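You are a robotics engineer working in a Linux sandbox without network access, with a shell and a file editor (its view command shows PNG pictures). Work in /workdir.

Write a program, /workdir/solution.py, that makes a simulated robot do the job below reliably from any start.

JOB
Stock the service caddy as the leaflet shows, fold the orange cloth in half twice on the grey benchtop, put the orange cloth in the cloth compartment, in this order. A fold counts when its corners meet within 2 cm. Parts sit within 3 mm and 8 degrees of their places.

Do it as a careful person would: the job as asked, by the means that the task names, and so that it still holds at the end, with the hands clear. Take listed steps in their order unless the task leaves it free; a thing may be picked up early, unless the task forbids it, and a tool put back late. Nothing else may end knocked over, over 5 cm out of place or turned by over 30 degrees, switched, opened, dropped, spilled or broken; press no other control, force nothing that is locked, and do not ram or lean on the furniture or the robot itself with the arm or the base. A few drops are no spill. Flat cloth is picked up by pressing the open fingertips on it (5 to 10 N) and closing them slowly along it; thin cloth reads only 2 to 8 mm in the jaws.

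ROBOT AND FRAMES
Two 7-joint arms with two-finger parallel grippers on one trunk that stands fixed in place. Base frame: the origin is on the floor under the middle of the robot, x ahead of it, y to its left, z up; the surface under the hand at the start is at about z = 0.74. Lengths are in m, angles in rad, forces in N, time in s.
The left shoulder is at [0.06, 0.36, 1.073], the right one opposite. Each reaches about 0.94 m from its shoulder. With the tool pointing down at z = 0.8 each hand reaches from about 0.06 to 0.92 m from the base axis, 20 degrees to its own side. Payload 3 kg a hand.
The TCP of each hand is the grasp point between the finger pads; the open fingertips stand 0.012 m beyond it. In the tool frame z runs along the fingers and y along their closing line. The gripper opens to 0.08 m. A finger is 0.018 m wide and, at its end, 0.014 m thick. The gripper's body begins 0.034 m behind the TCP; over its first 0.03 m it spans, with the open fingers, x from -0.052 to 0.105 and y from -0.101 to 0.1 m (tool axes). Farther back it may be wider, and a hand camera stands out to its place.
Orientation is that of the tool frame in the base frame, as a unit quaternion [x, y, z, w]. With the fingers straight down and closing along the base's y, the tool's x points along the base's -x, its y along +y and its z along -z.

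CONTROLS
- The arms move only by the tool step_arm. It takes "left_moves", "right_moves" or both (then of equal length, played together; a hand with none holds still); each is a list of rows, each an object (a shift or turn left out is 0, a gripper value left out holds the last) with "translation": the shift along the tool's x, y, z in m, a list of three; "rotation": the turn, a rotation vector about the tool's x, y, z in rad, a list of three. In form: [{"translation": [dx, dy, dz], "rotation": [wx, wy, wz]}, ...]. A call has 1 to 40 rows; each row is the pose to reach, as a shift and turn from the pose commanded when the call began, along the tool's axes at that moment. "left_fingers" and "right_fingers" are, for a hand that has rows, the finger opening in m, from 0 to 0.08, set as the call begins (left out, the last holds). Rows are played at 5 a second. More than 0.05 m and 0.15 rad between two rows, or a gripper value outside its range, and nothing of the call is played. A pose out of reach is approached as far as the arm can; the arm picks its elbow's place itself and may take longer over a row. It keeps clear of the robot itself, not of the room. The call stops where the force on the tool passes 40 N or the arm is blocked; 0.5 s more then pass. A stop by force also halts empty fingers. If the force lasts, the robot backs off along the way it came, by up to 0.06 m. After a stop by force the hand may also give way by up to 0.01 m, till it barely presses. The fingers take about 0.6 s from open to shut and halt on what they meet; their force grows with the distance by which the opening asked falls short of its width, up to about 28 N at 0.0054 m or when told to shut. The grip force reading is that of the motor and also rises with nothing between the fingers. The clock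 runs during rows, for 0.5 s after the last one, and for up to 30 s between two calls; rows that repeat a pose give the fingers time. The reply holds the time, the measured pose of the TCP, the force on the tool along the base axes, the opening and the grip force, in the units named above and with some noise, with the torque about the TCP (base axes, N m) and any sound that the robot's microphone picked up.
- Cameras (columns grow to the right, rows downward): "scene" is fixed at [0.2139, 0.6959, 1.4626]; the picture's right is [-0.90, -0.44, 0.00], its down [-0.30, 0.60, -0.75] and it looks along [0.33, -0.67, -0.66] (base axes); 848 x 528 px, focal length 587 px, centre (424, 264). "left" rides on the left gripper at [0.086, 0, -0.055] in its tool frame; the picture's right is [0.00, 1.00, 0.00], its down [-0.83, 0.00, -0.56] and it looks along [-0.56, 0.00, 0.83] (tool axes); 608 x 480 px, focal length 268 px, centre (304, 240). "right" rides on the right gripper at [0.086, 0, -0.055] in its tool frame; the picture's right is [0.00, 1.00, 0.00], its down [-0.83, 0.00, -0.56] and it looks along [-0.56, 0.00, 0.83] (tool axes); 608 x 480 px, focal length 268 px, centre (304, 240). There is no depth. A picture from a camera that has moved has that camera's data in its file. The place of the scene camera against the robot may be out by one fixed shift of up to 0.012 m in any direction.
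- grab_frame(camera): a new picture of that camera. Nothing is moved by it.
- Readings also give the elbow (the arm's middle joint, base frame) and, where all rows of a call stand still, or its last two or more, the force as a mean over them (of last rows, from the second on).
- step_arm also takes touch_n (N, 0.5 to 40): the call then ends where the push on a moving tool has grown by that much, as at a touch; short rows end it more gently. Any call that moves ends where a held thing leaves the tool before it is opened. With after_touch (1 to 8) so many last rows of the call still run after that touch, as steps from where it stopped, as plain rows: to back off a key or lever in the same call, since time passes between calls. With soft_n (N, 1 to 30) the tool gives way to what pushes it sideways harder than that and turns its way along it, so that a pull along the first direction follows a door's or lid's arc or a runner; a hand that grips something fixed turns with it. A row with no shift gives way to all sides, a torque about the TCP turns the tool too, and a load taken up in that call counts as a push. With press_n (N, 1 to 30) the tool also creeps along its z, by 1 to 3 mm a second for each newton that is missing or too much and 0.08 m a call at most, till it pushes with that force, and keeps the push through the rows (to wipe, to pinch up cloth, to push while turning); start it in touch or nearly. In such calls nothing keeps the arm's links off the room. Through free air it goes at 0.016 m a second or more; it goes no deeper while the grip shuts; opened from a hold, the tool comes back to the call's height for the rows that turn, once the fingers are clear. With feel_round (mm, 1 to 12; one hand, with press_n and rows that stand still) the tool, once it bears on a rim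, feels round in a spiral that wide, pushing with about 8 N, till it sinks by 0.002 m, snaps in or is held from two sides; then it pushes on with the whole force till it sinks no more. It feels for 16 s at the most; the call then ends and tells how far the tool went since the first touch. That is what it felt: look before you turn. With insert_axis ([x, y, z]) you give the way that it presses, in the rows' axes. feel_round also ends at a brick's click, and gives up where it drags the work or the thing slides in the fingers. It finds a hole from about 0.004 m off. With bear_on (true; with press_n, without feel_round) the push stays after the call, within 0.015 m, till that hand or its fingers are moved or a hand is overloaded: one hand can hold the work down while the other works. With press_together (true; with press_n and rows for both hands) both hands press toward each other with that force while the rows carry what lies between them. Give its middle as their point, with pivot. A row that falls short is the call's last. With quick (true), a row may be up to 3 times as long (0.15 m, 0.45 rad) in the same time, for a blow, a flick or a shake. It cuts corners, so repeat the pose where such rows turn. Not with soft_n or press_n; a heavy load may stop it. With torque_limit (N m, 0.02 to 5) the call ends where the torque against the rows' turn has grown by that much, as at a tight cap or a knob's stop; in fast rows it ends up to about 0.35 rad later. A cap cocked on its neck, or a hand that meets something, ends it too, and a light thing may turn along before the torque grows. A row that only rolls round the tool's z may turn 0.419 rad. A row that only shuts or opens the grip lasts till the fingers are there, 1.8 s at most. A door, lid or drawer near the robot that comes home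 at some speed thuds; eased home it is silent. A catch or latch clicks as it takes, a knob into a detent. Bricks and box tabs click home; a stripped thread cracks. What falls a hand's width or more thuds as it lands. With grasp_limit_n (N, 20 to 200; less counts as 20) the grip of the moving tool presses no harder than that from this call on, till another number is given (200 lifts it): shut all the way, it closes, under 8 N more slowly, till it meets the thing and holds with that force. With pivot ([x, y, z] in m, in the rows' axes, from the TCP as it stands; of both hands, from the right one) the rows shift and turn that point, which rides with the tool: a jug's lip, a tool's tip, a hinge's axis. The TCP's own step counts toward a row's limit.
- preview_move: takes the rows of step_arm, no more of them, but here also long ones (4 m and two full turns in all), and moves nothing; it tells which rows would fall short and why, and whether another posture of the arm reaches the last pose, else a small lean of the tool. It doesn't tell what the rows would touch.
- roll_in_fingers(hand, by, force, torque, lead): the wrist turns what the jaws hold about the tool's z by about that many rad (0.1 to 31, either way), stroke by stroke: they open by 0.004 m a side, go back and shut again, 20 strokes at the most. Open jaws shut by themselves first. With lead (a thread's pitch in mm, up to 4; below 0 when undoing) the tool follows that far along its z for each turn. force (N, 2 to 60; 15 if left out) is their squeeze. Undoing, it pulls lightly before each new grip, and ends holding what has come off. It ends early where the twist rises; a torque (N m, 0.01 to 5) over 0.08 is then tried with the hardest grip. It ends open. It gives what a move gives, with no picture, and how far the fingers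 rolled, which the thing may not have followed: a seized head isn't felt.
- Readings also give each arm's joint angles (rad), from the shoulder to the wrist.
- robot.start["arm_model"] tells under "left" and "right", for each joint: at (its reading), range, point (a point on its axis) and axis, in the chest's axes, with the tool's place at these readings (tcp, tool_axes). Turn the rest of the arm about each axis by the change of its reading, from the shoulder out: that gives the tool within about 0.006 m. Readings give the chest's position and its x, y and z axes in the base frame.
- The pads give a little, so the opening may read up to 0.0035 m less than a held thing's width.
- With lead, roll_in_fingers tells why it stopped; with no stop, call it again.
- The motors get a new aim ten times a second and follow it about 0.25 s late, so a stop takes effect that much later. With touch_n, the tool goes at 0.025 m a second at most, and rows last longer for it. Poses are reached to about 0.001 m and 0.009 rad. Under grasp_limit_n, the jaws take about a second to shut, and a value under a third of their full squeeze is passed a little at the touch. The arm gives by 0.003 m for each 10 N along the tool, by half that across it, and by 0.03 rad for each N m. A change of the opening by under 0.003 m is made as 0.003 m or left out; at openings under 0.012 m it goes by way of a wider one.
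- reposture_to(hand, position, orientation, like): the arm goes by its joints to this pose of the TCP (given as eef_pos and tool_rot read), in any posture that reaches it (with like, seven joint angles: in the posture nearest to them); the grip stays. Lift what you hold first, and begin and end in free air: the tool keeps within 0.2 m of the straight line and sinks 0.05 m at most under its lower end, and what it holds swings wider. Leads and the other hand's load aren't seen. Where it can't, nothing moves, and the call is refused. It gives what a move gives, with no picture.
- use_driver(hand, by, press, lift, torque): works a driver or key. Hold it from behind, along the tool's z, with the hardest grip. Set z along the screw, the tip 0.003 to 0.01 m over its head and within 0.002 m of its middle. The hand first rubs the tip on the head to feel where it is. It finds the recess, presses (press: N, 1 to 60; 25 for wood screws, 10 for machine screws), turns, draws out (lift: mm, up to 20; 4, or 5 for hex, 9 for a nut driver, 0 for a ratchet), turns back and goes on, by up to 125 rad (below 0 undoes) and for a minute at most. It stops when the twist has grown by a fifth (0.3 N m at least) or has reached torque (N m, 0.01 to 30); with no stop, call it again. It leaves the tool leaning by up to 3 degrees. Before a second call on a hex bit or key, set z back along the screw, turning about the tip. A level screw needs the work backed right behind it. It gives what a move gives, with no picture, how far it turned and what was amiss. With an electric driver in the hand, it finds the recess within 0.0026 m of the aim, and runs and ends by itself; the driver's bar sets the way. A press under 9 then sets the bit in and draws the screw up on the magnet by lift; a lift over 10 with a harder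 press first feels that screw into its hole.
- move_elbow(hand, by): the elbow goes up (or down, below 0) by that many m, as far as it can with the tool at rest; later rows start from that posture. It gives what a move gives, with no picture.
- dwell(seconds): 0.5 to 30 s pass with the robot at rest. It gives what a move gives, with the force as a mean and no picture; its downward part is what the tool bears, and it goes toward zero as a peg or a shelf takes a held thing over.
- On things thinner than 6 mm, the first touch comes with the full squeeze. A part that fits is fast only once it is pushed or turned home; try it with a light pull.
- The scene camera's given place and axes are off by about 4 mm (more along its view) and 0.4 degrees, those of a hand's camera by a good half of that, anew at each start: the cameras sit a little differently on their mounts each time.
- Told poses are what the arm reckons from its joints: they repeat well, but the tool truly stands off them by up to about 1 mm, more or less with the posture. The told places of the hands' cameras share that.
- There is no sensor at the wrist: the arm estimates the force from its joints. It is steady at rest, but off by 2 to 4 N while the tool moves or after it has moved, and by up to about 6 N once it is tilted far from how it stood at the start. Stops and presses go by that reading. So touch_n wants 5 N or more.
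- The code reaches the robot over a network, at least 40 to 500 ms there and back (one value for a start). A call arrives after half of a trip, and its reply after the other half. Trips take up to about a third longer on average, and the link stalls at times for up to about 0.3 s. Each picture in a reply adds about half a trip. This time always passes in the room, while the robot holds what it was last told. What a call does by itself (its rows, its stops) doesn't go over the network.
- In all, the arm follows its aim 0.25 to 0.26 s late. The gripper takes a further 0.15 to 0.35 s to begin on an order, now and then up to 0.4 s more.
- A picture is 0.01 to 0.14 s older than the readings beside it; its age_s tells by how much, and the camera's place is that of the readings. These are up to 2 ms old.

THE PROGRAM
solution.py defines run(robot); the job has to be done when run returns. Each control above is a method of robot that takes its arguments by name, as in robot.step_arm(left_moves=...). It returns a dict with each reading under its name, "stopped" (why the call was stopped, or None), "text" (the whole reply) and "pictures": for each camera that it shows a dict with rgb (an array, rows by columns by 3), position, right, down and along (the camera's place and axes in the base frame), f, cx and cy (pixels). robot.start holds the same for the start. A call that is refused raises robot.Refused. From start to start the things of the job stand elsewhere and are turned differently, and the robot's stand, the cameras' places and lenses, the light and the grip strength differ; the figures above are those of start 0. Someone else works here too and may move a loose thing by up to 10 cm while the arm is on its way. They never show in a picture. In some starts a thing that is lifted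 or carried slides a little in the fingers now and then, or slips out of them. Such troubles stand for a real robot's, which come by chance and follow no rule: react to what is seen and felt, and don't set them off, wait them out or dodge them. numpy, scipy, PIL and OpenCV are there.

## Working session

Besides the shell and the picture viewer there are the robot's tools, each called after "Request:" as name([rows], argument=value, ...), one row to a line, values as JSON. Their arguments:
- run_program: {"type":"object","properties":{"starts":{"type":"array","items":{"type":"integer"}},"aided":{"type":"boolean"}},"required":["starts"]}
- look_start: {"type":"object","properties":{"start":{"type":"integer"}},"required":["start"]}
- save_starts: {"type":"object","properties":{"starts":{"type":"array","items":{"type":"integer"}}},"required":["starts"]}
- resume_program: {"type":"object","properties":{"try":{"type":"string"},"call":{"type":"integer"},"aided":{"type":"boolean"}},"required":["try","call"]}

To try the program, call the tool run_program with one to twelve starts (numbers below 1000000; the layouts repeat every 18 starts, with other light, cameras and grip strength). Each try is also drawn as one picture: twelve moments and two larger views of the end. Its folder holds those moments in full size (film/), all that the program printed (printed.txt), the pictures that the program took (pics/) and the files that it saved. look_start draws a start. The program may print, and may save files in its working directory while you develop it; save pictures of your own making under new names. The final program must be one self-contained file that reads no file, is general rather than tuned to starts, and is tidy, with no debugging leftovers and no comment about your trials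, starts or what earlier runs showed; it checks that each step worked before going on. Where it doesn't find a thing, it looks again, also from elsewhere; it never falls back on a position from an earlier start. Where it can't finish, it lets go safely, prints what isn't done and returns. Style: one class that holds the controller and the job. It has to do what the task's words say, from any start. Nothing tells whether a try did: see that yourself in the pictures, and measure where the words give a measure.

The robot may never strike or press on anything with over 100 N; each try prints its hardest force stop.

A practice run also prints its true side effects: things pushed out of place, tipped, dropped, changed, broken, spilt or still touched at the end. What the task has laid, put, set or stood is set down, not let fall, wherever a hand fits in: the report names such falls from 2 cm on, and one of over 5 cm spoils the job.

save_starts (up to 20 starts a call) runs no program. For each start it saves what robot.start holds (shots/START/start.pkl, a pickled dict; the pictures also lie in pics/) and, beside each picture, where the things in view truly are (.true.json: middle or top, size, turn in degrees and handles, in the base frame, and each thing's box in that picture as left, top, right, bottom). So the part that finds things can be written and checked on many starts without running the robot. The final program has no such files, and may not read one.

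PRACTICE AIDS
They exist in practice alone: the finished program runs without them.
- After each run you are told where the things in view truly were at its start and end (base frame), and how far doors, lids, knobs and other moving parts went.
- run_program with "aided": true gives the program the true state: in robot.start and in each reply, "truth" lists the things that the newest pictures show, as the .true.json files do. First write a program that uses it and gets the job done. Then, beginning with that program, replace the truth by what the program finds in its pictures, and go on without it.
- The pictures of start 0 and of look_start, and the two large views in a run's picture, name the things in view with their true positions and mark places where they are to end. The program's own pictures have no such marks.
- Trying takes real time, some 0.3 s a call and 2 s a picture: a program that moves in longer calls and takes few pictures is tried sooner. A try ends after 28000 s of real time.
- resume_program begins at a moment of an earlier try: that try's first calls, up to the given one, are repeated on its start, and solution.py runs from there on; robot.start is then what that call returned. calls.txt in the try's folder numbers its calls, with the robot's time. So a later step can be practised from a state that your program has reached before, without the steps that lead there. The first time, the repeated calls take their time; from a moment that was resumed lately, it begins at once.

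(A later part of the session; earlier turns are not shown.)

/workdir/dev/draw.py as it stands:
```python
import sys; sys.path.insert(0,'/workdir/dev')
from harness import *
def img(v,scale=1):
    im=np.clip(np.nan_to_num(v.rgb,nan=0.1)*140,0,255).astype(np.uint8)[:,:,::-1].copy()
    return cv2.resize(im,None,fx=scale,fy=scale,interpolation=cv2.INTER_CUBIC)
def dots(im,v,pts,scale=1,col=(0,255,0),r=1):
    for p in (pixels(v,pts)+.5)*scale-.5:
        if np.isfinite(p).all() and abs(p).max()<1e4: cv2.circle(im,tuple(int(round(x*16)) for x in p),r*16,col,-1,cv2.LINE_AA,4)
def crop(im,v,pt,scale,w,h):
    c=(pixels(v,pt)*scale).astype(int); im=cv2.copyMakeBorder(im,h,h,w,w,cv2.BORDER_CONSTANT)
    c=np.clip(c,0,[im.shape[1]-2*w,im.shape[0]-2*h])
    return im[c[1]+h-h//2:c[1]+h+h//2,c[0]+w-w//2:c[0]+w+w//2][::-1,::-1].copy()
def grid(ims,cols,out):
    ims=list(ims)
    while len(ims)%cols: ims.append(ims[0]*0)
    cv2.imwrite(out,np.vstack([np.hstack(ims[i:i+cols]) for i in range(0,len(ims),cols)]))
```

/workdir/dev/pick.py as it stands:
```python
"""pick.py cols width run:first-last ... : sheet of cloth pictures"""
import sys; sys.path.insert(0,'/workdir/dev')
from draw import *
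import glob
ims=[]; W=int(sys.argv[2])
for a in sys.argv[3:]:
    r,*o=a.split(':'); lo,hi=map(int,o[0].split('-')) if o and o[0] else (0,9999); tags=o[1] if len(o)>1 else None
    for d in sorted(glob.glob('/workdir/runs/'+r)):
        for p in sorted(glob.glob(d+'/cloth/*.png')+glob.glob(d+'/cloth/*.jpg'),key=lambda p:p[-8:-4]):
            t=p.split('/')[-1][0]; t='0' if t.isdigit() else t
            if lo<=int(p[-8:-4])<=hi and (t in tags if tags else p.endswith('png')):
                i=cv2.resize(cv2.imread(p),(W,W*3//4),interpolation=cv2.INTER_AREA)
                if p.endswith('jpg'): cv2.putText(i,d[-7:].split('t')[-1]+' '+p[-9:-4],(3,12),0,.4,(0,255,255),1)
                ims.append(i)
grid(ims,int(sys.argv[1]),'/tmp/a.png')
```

```bash
cd /workdir; cat src/e_parts.py
```

```text
    # ------------------------------------------------------------ finding the parts

    def in_sight(self, view, point):
        return leaflet_distance(self.leaflet, np.linspace(point, view.camera[:3, 3], 30)).min() > 0.004

    def colour_fit(self, thing, views, matrix, shifts=np.zeros((1, 3))):
        """The part's score over the views that have it in sight, for each shift of its place."""
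        middle = carry(matrix, telling(thing, matrix).points.mean(0))
        scores = [part_scores(thing, view, matrix, shifts) for view in views if self.in_sight(view, middle)]
        scores = np.reshape(scores, (-1, len(shifts)))
        return np.nansum(scores, 0) / (np.isfinite(scores).sum(0) + 0.1)

    def doubt(self, thing, spots):
        """What counts against finding the part at each spot: far from where it was, or seen empty."""
        def distance(point):
            return np.linalg.norm((spots - point)[..., :2], axis=-1)

        far = 0.5 * np.clip(distance(self.last_seen[thing.name]) - 0.1, 0, 0.5) if thing.name in self.last_seen else 0
        return far + sum(0.15 * (distance(point) < 0.035) for name, point in self.refuted if name == thing.name)

    def guesses(self, thing, views, spots, ways):
        """The few places among these spots and postures at which the part's colours fit best."""
        key = telling(thing, ways[0])
        coloured = [cv2.dilate(np.nan_to_num(likeness(view, key.colour)), np.ones((5, 5))) for view in views]
        found = []
        for posture in ways:
            middle = carry(posture, UP * (0.2 * key.bottom + 0.8 * key.top))
            hits = [np.nan_to_num(sample(image, pixels(view, spots + middle))) for view, image in zip(views, coloured)]
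            left = spots[np.max(hits, axis=0) > 0.5]
            while len(left):
                close = np.abs(left - left[0]).max(1) < 0.05
                group, left = left[close], left[~close]
                scores = self.colour_fit(thing, views, place(group.mean(0)) @ posture, group - group.mean(0))
                scores -= self.doubt(thing, group)
                found += [(scores[i], place(group[i]) @ posture) for i in np.argsort(-scores)[:40] if scores[i] > 0.1]
        return distinct(found, 5, 0.006)

    def locate(self, thing, views, spots, expected=None):
        """The place that suits the part's colours and edges best; None if none does.

        With an expected place the views are close ones. After a mishap the part may have fallen.
        """
        best, best_place, close = 1.0, None, expected is not None
        for fallen in (False, True)[:1 + self.mishap]:
            spread = (0.002, 0.002, 0.002 * fallen, 0, 0, 0 if thing.round and not fallen else 0.25)
            guesses = self.guesses(thing, views, spots, postures(thing, fallen, math.pi / (12 if close else 8)))
            if close and lies(expected) == fallen:
                guesses.append(expected if fallen else place(np.r_[expected[:2, 3], spots[0, 2]], heading(expected[:2, 0])))
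            for guess in guesses:
                matrix, share = refine(views, guess, lambda v, m: part_outline(thing, v, m), spread,
                                       (6, 4, 2.5, 1.5) if close else (2, 1.5))
                colours = self.colour_fit(thing, views, matrix)[0]
                merit = colours + share - 0.08 * fallen - (0 if close else self.doubt(thing, matrix[:3, 3]))
                if colours > (0.1 if close and share > 0.85 else 0.25) and merit > best:
                    best, best_place = merit, matrix
                if best > 1.7:
                    return best_place
        return best_place

    def bench_spots(self, pitch):
        half = np.r_[BENCH_SIZE, 0] / 2 + [0.004, 0.004, 0]
        spots = carry(self.bench, block(-half, half, pitch))
        return spots[np.minimum(caddy_distance(self.caddy, spots), leaflet_distance(self.leaflet, spots)) > 0.005]

    def on_support(self, spots):
        """The spots at the level of what bears a part there: the bench, the compartment's floor or the rims."""
        local = carry(np.linalg.inv(self.caddy), spots)
        inside = (np.abs(local[:, :2]) < np.array(CADDY_SIZE[:2]) / 2).all(1)
        level = np.where(local[:, 0] < COMPARTMENT_MIDDLE[0] + COMPARTMENT_SIZE / 2, CADDY_FLOOR, SOCKET_RIM)
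        return np.c_[spots[:, :2], self.table + inside * level]

    def edge_distance(self, points):
        """How far inside the free edges of the benchtop the points are."""
        local = carry(np.linalg.inv(self.bench), points)
        return np.minimum(local[..., 0] + BENCH_SIZE[0] / 2, BENCH_SIZE[1] / 2 - local[..., 1])

    def cloth_distance(self, points):
        return np.linalg.norm(points[:, None, :2] - self.heap[None, :, :2], axis=2).min(1, initial=1)

    def cloth_spots(self, views, z):
        """The spots over the bench at which every view that has them shows the cloth."""
        spots = self.bench_spots(0.006) + UP * z
        shown = np.stack([sample(likeness(view, "orange"), pixels(view, spots)) for view in views], 1)
        spots = spots[np.nan_to_num(mean_seen(shown, 0)) > 0.75]
        for matrix in self.places.values():
            spots = spots[np.linalg.norm((spots - matrix[:3, 3])[:, :2], axis=1) > 0.02]
        return spots

    def view_from(self, hand, poses):
        """A picture from the first of these poses that the hand can take up; None if there is none."""
        pose = next((p for p in poses if self.clearance(hand, [p], 0.08) > 0.015), None)
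        if pose is None:
            return None
        self.park(OTHER[hand])
        return self.look(hand) if self.travel(hand, pose, 0.08) else None

    def scan(self, thorough=False):
        """Look over the bench for the parts that are not stocked yet, and for the cloth."""
        stands = [("left", -0.2, 0.0), ("left", -0.15, 0.27), ("left", 0.02, 0.36)]
        if thorough:
            stands += [("left", 0.15, 0.36), ("right", -0.03, 0.05), ("right", -0.12, -0.2), ("right", 0.1, -0.28)]
        views = []
        for hand, *spot in stands:
            poses = [viewing(carry(self.bench, np.r_[spot, 0]), 0.36, 0, pitch) for pitch in (-0.2, 0, 0.2)]
            views += filter(None, [self.view_from(hand, poses)])
        spots = self.bench_spots(0.003)
        if thorough:
            rims = carry(self.caddy, block((0.04, -0.095, 0), (0.155, 0.095, 0), 0.003))
            spots, self.mishap = self.on_support(np.vstack([spots, rims])), True
        for thing in PARTS:
            if thing.name not in self.stocked:
                self.note(thing, self.locate(thing, views, spots))
        self.heap = self.cloth_spots(views, 0.015)

    def note(self, thing, matrix):
        self.places.pop(thing.name, None)
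        if matrix is not None:
            self.places[thing.name] = matrix
            self.last_seen.setdefault(thing.name, matrix[:3, 3])

    def measure(self, thing, view):
        """Bring the part's place up to date from a close view. False if it is not near there."""
        expected = self.places[thing.name]
        middle, = self.on_support(carry(expected, UP[None] * thing.height / 2))
        for span in (0.014, 0.11):
            matrix = self.locate(thing, [view], middle + block((-span, -span, 0), (span, span, 0), 0.002), expected)
            if matrix is not None:
                break
        else:
            self.refuted.append((thing.name, middle))
        if matrix is not None and matrix[:3, 2] @ expected[:3, 2] < -0.7 and not thing.bottle:
            matrix = end_for_end(thing, matrix)
        self.note(thing, matrix)
        return matrix is not None

    def inspect(self, thing):
        """Look at a fallen part from its sides till it is clear which end is its top."""
        lead = 0.0
        for turn, hand in itertools.product((1.57, -1.57, 0.8, -0.8, 2.4, -2.4), ("right", "left")):
            matrix = self.places[thing.name]
            poses = [viewing(carry(matrix, UP * thing.height / 2), distance, heading(matrix[:2, 2]) + turn, pitch)
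                     for distance in (0.17, 0.22) for pitch in (0.1, -0.2)]
            view = self.view_from(hand, [tool_pose(hand, tool_place(pose)) for pose in poses])
            if view is None:
                continue
            if not self.measure(thing, view) or not lies(self.places[thing.name]) or thing.bottle:
                return
            matrix = self.places[thing.name]
            lead += top_sign(thing, view, matrix) - top_sign(thing, view, end_for_end(thing, matrix))
            if lead < 0:
                self.places[thing.name], lead = end_for_end(thing, matrix), -lead
            if lead > 0.6:
                return

    # ------------------------------------------------------------ moving the parts

    def hover(self, thing, grasp):
        return backed(grasp, thing.height - thing.hold + FINGERTIP + 0.015 + 0.02 * (grasp[2] < self.table + 0.03))

    def hold_point(self, thing, matrix):
        point = carry(matrix, UP * thing.hold)
        return np.r_[point[:2], max(point[2], carry(matrix, thing.points)[:, 2].min() + 0.017, self.table + 0.017)]

    def grasps(self, thing, hand, matrix, onward, skews=((0, 0),)):
        """Ways to take a part. An onward one suits its socket, or stands it up. A skew is a yaw and a roll."""
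        point = self.hold_point(thing, matrix)
        natural = 0.6 * heading(point - SHOULDER[hand])
        pitches = (0,) if onward else (0, 0.2, 0.4, 0.6, -0.2, -0.4, -0.7, -1.0)
        if lies(matrix):
            yaws, pitches = heading(-matrix[:2, 2]) + np.arange(2 - onward) * math.pi, (RIGHTING,) if onward else pitches
        elif thing.round:
            yaws = natural + np.arange(24) * math.pi / 12
        else:
            yaws = heading(matrix[:2, 1]) + np.arange(0, 4, 1 + onward) * math.pi / 2
        found = []
        for yaw, pitch, skew in itertools.product(yaws, pitches, skews):
            width = np.ptp(carry(matrix, thing.body.points) @ tool_place(pose_at(point, yaw))[:3, 1])
            pose = tool_pose(hand, tool_place(pose_at(point, yaw + skew[0], pitch, skew[1])))
            slant = np.abs(skew).sum()
            for margin in (0.008, 0.004):
                opening = width + 2 * margin + 0.025 * slant
                gap = self.clearance(hand, [pose, self.hover(thing, pose)], opening, thing)
                tips = carry(tool_place(pose), np.vstack(fingers(opening, PAD)))
                cost = (0.25 * abs(pose[3] - natural) + 60 * max(0, 0.012 - self.cloth_distance(tips).min())
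                        + 100 * (0.008 - margin) + 3 * slant + 1.5 * (not onward))
                if not (onward and lies(matrix)):
                    cost += 2 * abs(pitch) + 150 * max(0, 0.014 - gap)
                if gap > (0.004 if onward else 0.001):
                    found.append(Bag(hand=hand, pose=pose, opening=opening, width=width, cost=cost, slant=slant,
                                     inserts=onward and not lies(matrix)))
                if gap > 0.012 or gap < -0.004:
                    break
        return found

    def onward_grasps(self, thing, matrix):
        return [grasp for hand in (HANDS if lies(matrix) else ["right"]) for grasp in self.grasps(thing, hand, matrix, True)]

    def choose_grasp(self, thing):
        matrix = self.places[thing.name]
        options = self.onward_grasps(thing, matrix)
        if all(grasp.cost > 1.5 for grasp in options):
            options += [grasp for hand in HANDS for grasp in self.grasps(thing, hand, matrix, False)]
        if not options:
            skews = lattice(*[np.linspace(-0.3, 0.3, 5)] * 2)
            options = [grasp for hand in HANDS for grasp in self.grasps(thing, hand, matrix, False, skews)]
        return min(options, key=lambda grasp: grasp.cost, default=None)

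    def approach(self, thing):
        """Hover over a part till a close look bears out its place. Returns the grasp, or None."""
        for _ in range(4):
            grasp, expected = self.choose_grasp(thing), self.places[thing.name]
            if grasp is None:
                return None
            self.park(OTHER[grasp.hand])
            if not (self.travel(grasp.hand, self.hover(thing, grasp.pose), grasp.opening)
                    and self.measure(thing, self.look(grasp.hand))):
                return None
            matrix = self.places[thing.name]
            if lies(matrix) and not lies(expected):
                return None
            axis = 2 if lies(matrix) else 0
            turn = wrap(heading(matrix[:2, axis]) - heading(expected[:2, axis]), 0, math.pi)
            turn *= lies(matrix) or not thing.round
            pose = pose_at(self.hold_point(thing, matrix), grasp.pose[3] + turn, *grasp.pose[4:])
            width = np.ptp(carry(matrix, thing.body.points) @ tool_place(pose)[:3, 1])
            if (np.linalg.norm((pose - grasp.pose)[:3]) < 0.008 and abs(turn) < 0.25
                    and abs(width - grasp.width) < 0.002 + 0.06 * grasp.slant
                    and self.clearance(grasp.hand, [pose], grasp.opening, thing) > 0.001):
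                grasp.pose = pose
                return grasp
        return None

    def pick(self, thing):
        """Take a part from the bench. Returns the grasp, or None if the part is not in the hand."""
        grasp = self.approach(thing)
        if grasp is None:
            return None
        hand, hover = grasp.hand, self.hover(thing, grasp.pose)
        self.move({hand: [hover, backed(hover, -0.01)]}, step=0.01)
        self.move({hand: [grasp.pose]}, step=0.005, touch_n=10)
        if self.near(hand, grasp.pose):
            self.grip({hand: 0})
            if abs(self.opening(hand) + 0.001 - grasp.width) < 0.003 + 0.03 * grasp.slant:
                in_hand = squared(thing, np.linalg.inv(self.tool(hand)) @ self.places.pop(thing.name))
                self.held[hand] = Bag(thing=thing, matrix=in_hand, width=self.opening(hand), opening=grasp.opening)
                self.draw_in(hand)
                return grasp
            self.grip({hand: grasp.opening})
        self.move({hand: [hover]}, step=0.02)
        return None

    def draw_in(self, hand):
        """Bring a part that was taken near an edge of the bench inward, so that it is not carried over the floor."""
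        held, start = self.held[hand], shifted(self.pose(hand), UP * 0.015)
        shifts = block((-0.02, -0.12, 0), (0.12, 0.02, 0), 0.02)
        gain = np.minimum(self.edge_distance(start[:3] + shifts), 0.13) - self.edge_distance(start[:3])
        merit = gain - 0.3 * np.linalg.norm(shifts, axis=1)
        for shift in shifts[[i for i in np.argsort(-merit) if merit[i] > 0.01]]:
            poses = np.linspace(start, shifted(start, shift), 9)
            if (self.clearance(hand, poses[2:], held.width, held.thing) > 0.008
                    and self.cloth_distance(poses[1:]).min() > min(0.03, self.cloth_distance(poses[:1])[0] - 0.002)):
                self.move({hand: [start, poses[-1]]}, step=0.02)
                return

    def still_held(self, hand):
        """Whether the hand still has its part, if only by the cap."""
        held = self.held[hand]
        if held is not None and self.opening(hand) < 0.004:
            self.last_seen[held.thing.name] = self.pose(hand)[:3]
            self.held[hand], self.mishap = None, True
        elif held is not None and self.opening(hand) < held.width - 0.005:
            slide = held.thing.body.top + FINGERTIP - np.linalg.inv(held.matrix)[2, 3]
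            held.matrix, held.width = held.matrix @ place(-UP * slide), self.opening(hand)
        return self.held[hand] is not None

    def measure_held(self, hand, view, askew=False):
        """Bring up to date how far the held part has slid down the fingers, or also askew."""
        held, tool = self.held[hand], self.tool(hand)
        thing, matrix = held.thing, tool @ held.matrix
        down = -UP @ tool[:3, :3]
        slides = np.arange(-0.004, 0.024, 0.0015)[:, None] * down
        if askew:
            slides = (slides + np.arange(-0.009, 0.01, 0.0015)[:, None, None] * np.cross(down, [0, 1, 0])).reshape(-1, 3)
        best, start = -np.inf, matrix
        for lean in np.arange(-3 * askew, 3 * askew + 1) / 10:
            leaning = tool @ place((0, 0, 0), (0, lean, 0)) @ held.matrix
            scores = np.nan_to_num(part_scores(thing, view, leaning, slides @ tool[:3, :3].T))
            scores -= 4 * np.linalg.norm(slides, axis=1) + 0.3 * abs(lean)
            if scores.max() > best:
                best, start = scores.max(), place(tool[:3, :3] @ slides[scores.argmax()]) @ leaning
        spread = (0.002, 0.0005, 0.003, 0, 0.05, 0.01) if askew else (0, 0.0005, 0.003, 0, 0, 0.01)
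        fits = [refine([view], guess, lambda v, m: part_outline(thing, v, m), spread, (6, 4, 2.5, 1.5), axes=tool)
                for guess in (matrix, start)]
        matrix, share = max(fits, key=lambda fit: fit[1])
        if share < 0.45 and not askew:
            return self.measure_held(hand, view, True)
        if share > 0.45:
            held.matrix = np.linalg.inv(tool) @ matrix
        return share

    def setting(self, hand, point, yaw, upright=True):
        """The tool pose with this yaw that has the held part standing, or lying, on the point."""
        held = self.held[hand]
        pitch = -math.atan2(held.matrix[0, 2], -held.matrix[2, 2])
        pose = pose_at((0, 0, 0), yaw, pitch if upright else pitch - math.copysign(math.pi / 2, pitch))
        matrix = tool_place(pose) @ held.matrix
        return shifted(pose, point - np.r_[matrix[:2, 3], carry(matrix, held.thing.points)[:, 2].min()])

    def let_go(self, hand, opening):
        """Open the fingers round a part that rests, and draw them off it."""
        held, pose = self.held[hand], self.pose(hand)
        self.places[held.thing.name] = self.tool(hand) @ held.matrix
        self.last_seen[held.thing.name] = pose[:3]
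        self.grip({hand: opening})
        self.held[hand] = None
        self.move({hand: [self.hover(held.thing, pose)]}, step=0.015)

    def free_spot(self, hand):
        """A spot, a yaw and whether upright: how to put the held part down so that it can be taken onward."""
        held = self.held[hand]
        spots = self.bench_spots(0.02)
        gaps = np.min([self.room(spots + UP * 0.03), leaflet_distance(self.leaflet, spots) - 0.03,
                       self.cloth_distance(spots), 0.7 * self.edge_distance(spots),
                       carry(np.linalg.inv(self.caddy), spots)[:, 1] - CADDY_SIZE[1] / 2], axis=0)
        stretch = np.max([np.linalg.norm((spots - SHOULDER[h])[:, :2], axis=1) for h in (hand, "right")], axis=0)
        merit = np.minimum(gaps, 0.075) - 0.05 * stretch - np.maximum(0, stretch - 0.72)
        spots = spots[[i for i in np.argsort(-merit) if gaps[i] > 0.03]]
        fallback = None
        for upright in (True, False):
            if not -1.25 < self.setting(hand, spots[0], 0, upright)[4] < 0.85:
                continue
            for spot, turn in itertools.product(spots[:150], sorted(np.arange(-10, 11) * 0.3, key=abs)):
                pose = self.setting(hand, spot, 0.6 * heading(spot - SHOULDER[hand]) + turn, upright)
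                poses = [pose, shifted(pose, UP * 0.1), self.hover(held.thing, pose)]
                if self.clearance(hand, poses, held.opening, held.thing) > (0.01 if upright else 0.003):
                    fallback = fallback or (spot, pose[3], upright)
                    if self.onward_grasps(held.thing, tool_place(pose) @ held.matrix):
                        return spot, pose[3], upright
        return fallback

    def set_aside(self, hand):
        """Put the held part down on a free spot of the bench."""
        where = self.free_spot(hand)
        if where is None or not self.travel(hand, shifted(self.setting(hand, *where), UP * 0.03)) and self.still_held(hand):
            raise RuntimeError(f"no place can be reached for the {self.held[hand].thing.name}")
        if self.still_held(hand):
            self.measure_held(hand, self.look(hand))
            pose = self.setting(hand, *where)
            self.move({hand: [shifted(pose, UP * 0.008)]}, step=0.015)
            self.move({hand: [shifted(pose, UP * -0.001)]}, step=0.003, touch_n=6)
        if self.still_held(hand):
            self.let_go(hand, self.held[hand].opening)

    def socket(self, thing, caddy):
        return caddy @ place(np.r_[thing.socket, CADDY_FLOOR])

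    def socket_yaw(self, thing):
        """The yaw of the right hand that has the most room at the part's socket."""
        held, goal = self.held["right"], self.socket(thing, self.caddy)
        if thing.round:
            yaws = np.arange(-3, 9) * math.pi / 8
        else:
            skew = heading((tool_place(pose_at((0, 0, 0))) @ held.matrix)[:2, 0])
            yaws = wrap(heading(goal[:2, 0]) - skew, math.pi / 2, math.pi) + np.array([0, -math.pi])

        def merit(yaw):
            pose = self.setting("right", goal[:3, 3], yaw)
            gap = self.clearance("right", [pose, shifted(pose, UP * 0.025)], held.width + 0.009)
            return min(gap, 0.009) - 0.001 * abs(yaw - math.pi / 2)

        return max(yaws, key=merit)

    def find_sockets(self, view, hidden=()):
        """The caddy's place as this view shows it. A caddy that has been moved is noted anew."""
        bodies = [carry(self.places[p.name], p.points) for p in PARTS if p.name in self.stocked]
        seen, share = refine([without(view, bodies + list(hidden))], self.caddy, socket_outline,
                             (0.001, 0.001, 0.0003, 0, 0, 0.002), (5, 3, 1.5), True)
        if share < 0.55:
            found, found_share = self.find_caddy(without(view, hidden), self.caddy, 0.11, 0.3)
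            seen = place(np.r_[found[:2, 3], self.table], heading(found[:2, 0])) if found_share > 0.55 else self.caddy
        if np.abs(seen - self.caddy).max() > 0.004:
            self.caddy = seen
            self.places.update({p.name: self.socket(p, seen) for p in PARTS if p.name in self.stocked})
        return seen

    def insert(self, thing):
        """Put the part that the right hand holds into its socket. True if it was let go there."""
        hand, depth = "right", SOCKET_RIM - CADDY_FLOOR
        tries = 0
        for _ in range(6):
            yaw = self.socket_yaw(thing)
            above = shifted(self.setting(hand, self.socket(thing, self.caddy)[:3, 3], yaw), UP * (depth + 0.03))
            if self.near(hand, above, 0.03):
                self.move({hand: [above]}, step=0.015)
            else:
                self.travel(hand, above)
            if not self.still_held(hand) or tries == 2:
                break
            view = self.look(hand)
            self.measure_held(hand, view, askew=tries > 0)
            caddy = self.find_sockets(view, [carry(self.tool(hand) @ self.held[hand].matrix, thing.points)])
            home = self.setting(hand, self.socket(thing, caddy)[:3, 3], self.socket_yaw(thing))
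            if not self.near(hand, shifted(home, UP * (depth + 0.03)), 0.03):
                continue
            tries += 1
            self.move({hand: [shifted(home, UP * (depth + 0.005))] * 2}, step=0.015)
            self.move({hand: [shifted(home, UP * -0.001)]}, step=0.004, touch_n=9)
            if not self.still_held(hand):
                break
            if self.pose(hand)[2] < home[2] + 0.008:
                self.let_go(hand, self.held[hand].width + 0.009)
                return True
            self.move({hand: [shifted(self.pose(hand), UP * 0.015)]}, step=0.01)
        if self.still_held(hand):
            self.set_aside(hand)
        return False

    def seated(self, thing, view):
        """Whether the view shows the part home in its socket; it then counts as stocked."""
        def outline(v, matrix):
            points, directions = part_outline(thing, v, matrix)
            return points[points[:, 2] > SOCKET_RIM], directions[points[:, 2] > SOCKET_RIM]

        goal = self.socket(thing, self.find_sockets(view, [carry(self.socket(thing, self.caddy), thing.points)]))
        (matrix, share), (_, on_rim) = [refine([view], place(UP * z) @ goal, outline, (0.001, 0.001, 0.001, 0, 0, 0), (4, 2, 1.5))
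                                        for z in (0, SOCKET_RIM - CADDY_FLOOR)]
        coloured = thing.key.colour == "black" or part_scores(thing, view, matrix, np.zeros((1, 3)))[0] > 0.15
        if coloured and share > max(0.45, on_rim) and np.linalg.norm(matrix[:3, 3] - goal[:3, 3]) < 0.004:
            self.places[thing.name] = self.socket(thing, self.caddy)
            self.stocked.add(thing.name)
        return thing.name in self.stocked

    def search(self, thing, setbacks):
        """Look for a part, the harder the more often it has been missed: in its socket and under the cloth too."""
        if thing.name in self.last_seen and setbacks == 1 and self.check_socket(thing):
            return
        if setbacks >= 2 and setbacks % 2 == 0:
            any(self.shift_cloth() for _ in range(3))
        self.scan(thorough=setbacks % 2 == 1)

    def check_socket(self, thing):
        """Whether a look from above shows the part in its socket."""
        goal = self.socket(thing, self.caddy)
        view = self.view_from("right", [viewing(goal[:3, 3] + UP * 0.03, distance, 1.2, 0.1) for distance in (0.17, 0.2, 0.25)])
        return view is not None and self.seated(thing, view)

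    def stock(self, thing):
        setbacks = 0
        for _ in range(14):
            if thing.name not in self.places:
                self.search(thing, setbacks)
                setbacks += 1
            if thing.name in self.places and lies(self.places[thing.name]):
                self.inspect(thing)
            if thing.name in self.places and thing.name not in self.stocked:
                grasp = self.pick(thing)
                if grasp is None:
                    self.note(thing, None)
                    self.mishap = True
                elif not grasp.inserts:
                    self.set_aside(grasp.hand)
                elif self.insert(thing):
                    self.seated(thing, self.look("right"))
            if thing.name in self.stocked:
                return
            if setbacks > 7:
                break
        raise RuntimeError(f"the {thing.name} could not be stocked")
```

```bash
cd /workdir; cat runs/045_start5/log.txt | cut -c1-260 | tail -40
```

```text
   1  414.7   . 2r l[0.4495, 0.1565, 1.0227] w0.0398 F[2.0, -0.4, -0.6] r[0.4488, -0.1641, 1.0224] w0.0398 F[1.6, -0.7, 0.3] {'left_fingers': 0.04, 'right_fingers': 0.04}  
   3  414.7 see_cloth -> arr(503, 2)  
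   3  414.7 TRUE [[0.507, 0.192, 0.741], [0.331, 0.088, 0.757], [0.287, -0.091, 0.742], [0.508, -0.084, 0.744]] 0.76 0.762
   3  414.7 PLAN {kind=hem holds=(([0.2905, 0.1034], -0.4708), ([0.2795, -0.0783], 0.7523)) hands=(left, right)}
   4  420.0   . 13r l[0.2898, 0.1033, 0.7824] w0.0398 F[0.7, 0.8, -0.1] r[0.2793, -0.0777, 0.7825] w0.0398 F[2.4, -2.1, -1.2] {'left_fingers': 0.04, 'right_fingers': 0.04}  
   5  421.9   . 6r l[0.2902, 0.1033, 0.7564] w0.04 F[0.7, -0.2, 1.1] {'touch_n': 10}  
   6  423.1   . 3r l[0.2901, 0.103, 0.7551] w0.0398 F[1.5, 0.8, 6.8] {'press_n': 6.5, 'left_fingers': 0.04}  
   7  429.0   . 2r l[0.2902, 0.103, 0.755] w0.0018 F[1.2, 0.3, 5.9] {'press_n': 6.5, 'left_fingers': 0.0}  
   8  430.9   . 6r r[0.2795, -0.0781, 0.7559] w0.0398 F[2.3, -0.4, -0.3] {'touch_n': 10}  
   9  432.1   . 3r r[0.2796, -0.078, 0.7536] w0.0398 F[-0.8, -3.6, 21.0] {'press_n': 6.5, 'right_fingers': 0.04}  
  10  434.2   . 2r r[0.2801, -0.0782, 0.7539] w0.0018 F[2.0, 0.4, 4.7] {'press_n': 6.5, 'right_fingers': 0.0}  
  10  434.2 pinch {left:[0.2905, 0.1034, 0.7524, -0.8635, -0.0, 0.0], right:[0.2795, -0.0783, 0.7524, 1.145, -0.0, 0.0]} -> True OC [[0.508, 0.194, 0.741], [0.331, 0.101, 0.76], [0.278, -0.083, 0.741], [0.497, -0.091, 0.744]] 
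  11  440.4   . 28r l[0.3983, 0.0883, 1.0719] w0.0018 F[1.0, -0.1, -0.1] r[0.3972, -0.0863, 1.0716] w0.0018 F[2.3, 0.3, -0.7]   
  11  440.4 hang (left, right) [0.3889, 0.0408] [0.3992, 0.0] 0.3200 -> True OC [[0.308, 0.139, 0.825], [0.413, 0.1, 1.01], [0.396, -0.092, 1.059], [0.395, -0.08, 0.795]] 
  13  442.7   . 19r l[0.3978, 0.1094, 1.0714] w0.0018 F[1.0, -2.8, -0.9] r[0.3974, -0.1072, 1.0717] w0.0018 F[2.1, 2.9, 0.9] {'touch_n': 7} STOP changed by as much as was asked; the command 
  13  442.7 # taut 0.21660000000000001 [1.0, -2.8, -0.9] [2.1, 2.9, 0.9] stopped in row 7 (right hand): the force on the tool changed by as much as was asked; the commanded pose now lies on the row's line, as far along as the tool got [[0.342, 0.175, 0.818], [
  15  444.1   . 3r l[0.3998, 0.1044, 1.0725] w0.0018 F[-0.2, 0.1, -0.5] r[0.4001, -0.1042, 1.0728] w0.0018 F[1.4, 0.2, -1.6]   
  15  444.1 # eased [-0.2, 0.1, -0.5] [1.4, 0.2, -1.6] [[0.348, 0.182, 0.82], [0.398, 0.101, 1.007], [0.399, -0.109, 1.06], [0.403, -0.083, 0.798]]
  16  448.2   . 17r l[0.2181, 0.1031, 0.8828] w0.0018 F[0.7, -1.9, 1.3] r[0.2187, -0.1039, 0.8819] w0.0018 F[1.9, 0.6, 0.0]   
  16  448.2 # True [ 0.2181  0.1031  0.8828 -0.8014 -0.1526  0.0267] [ 0.2187 -0.1039  0.8819  1.1974 -0.1475  0.0255] [[0.163, 0.182, 0.634], [0.216, 0.104, 0.819], [0.216, -0.11, 0.87], [0.218, -0.08, 0.61]]
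  18  450.3   . 6r l[0.3491, 0.1029, 0.8726] w0.0018 F[0.3, -0.6, 0.8] r[0.3491, -0.1034, 0.8725] w0.0018 F[1.5, -0.1, -0.2]   
  18  450.3 # True [ 0.3491  0.1029  0.8726 -0.8056 -0.0018 -0.0008] [ 0.3491 -0.1034  0.8725  1.191  -0.0028 -0.0005] [[0.237, 0.191, 0.648], [0.351, 0.1, 0.807], [0.348, -0.108, 0.86], [0.242, -0.096, 0.639]]
  20  452.4   . 5r l[0.4694, 0.1038, 0.873] w0.0018 F[-0.4, -0.2, -0.5] r[0.4694, -0.1038, 0.8717] w0.0018 F[1.9, 0.4, -1.3]   
  20  452.4 # True [ 0.4694  0.1038  0.873  -0.8056 -0.0026  0.0011] [ 0.4694 -0.1038  0.8717  1.191  -0.0028 -0.0005] [[0.279, 0.185, 0.741], [0.477, 0.103, 0.807], [0.468, -0.109, 0.859], [0.288, -0.103, 0.741]]
  22  454.6   . 7r l[0.5547, 0.1032, 0.7619] w0.0018 F[0.3, -1.0, 1.0] r[0.5535, -0.1015, 0.7602] w0.0018 F[2.8, -1.8, 0.6]   
  22  454.6 # True [ 0.5547  0.1032  0.7619 -0.8056  0.0081  0.0013] [ 0.5535 -0.1015  0.7602  1.201   0.005   0.0038] [[0.303, 0.189, 0.741], [0.544, 0.108, 0.741], [0.552, -0.106, 0.747], [0.297, -0.102, 0.741]]
  24  456.9   . 4r l[0.5549, 0.1036, 0.7607] w0.0398 F[0.4, -0.9, 0.8] r[0.5536, -0.1017, 0.7604] w0.0398 F[2.1, -1.7, 0.3] {'left_fingers': 0.04, 'right_fingers': 0.04}  
  25  459.6   . 6r l[0.5551, 0.1829, 0.9127] w0.0398 F[1.0, -0.4, 0.6] r[0.5536, -0.1813, 0.9133] w0.0398 F[1.2, 0.9, -1.2]   
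  25  459.6 release (left, right) -> None OC [[0.303, 0.189, 0.741], [0.543, 0.109, 0.744], [0.571, -0.11, 0.741], [0.297, -0.102, 0.741]] 
  26  463.2   . 11r l[0.449, 0.1568, 1.023] w0.0398 F[1.5, 0.3, 0.7] r[0.4499, -0.1632, 1.0236] w0.0398 F[2.1, 0.0, -0.5] {'left_fingers': 0.04, 'right_fingers': 0.04}  
  27  466.1   . reposture None
  27  466.1 unwound left [-0.707 -0.304  1.094  2.306  0.368  1.253  0.171] [-1.396, 0.436, 1.913, 2.311, -0.29, 1.229, 0.723] [ 0.449   0.1565  1.0227 -0.0013 -0.2547  0.0059] None
  29  466.1 see_cloth -> arr(536, 2)  
  29  466.1 TRUE [[0.303, 0.189, 0.741], [0.543, 0.109, 0.744], [0.571, -0.11, 0.741], [0.297, -0.102, 0.741]] 0.91 0.765
```

```bash
cd /workdir; ls; ls runs/045_start5/cloth; python dev/pick.py 4 300 045_start5:0-99:0s
```

```text
dev
pics
runs
shots
solution.py
src
start0
0003.pkl
0003.png
0029.pkl
0029.png
s0012.jpg
s0014.jpg
s0017.jpg
s0019.jpg
s0021.jpg
s0023.jpg
```

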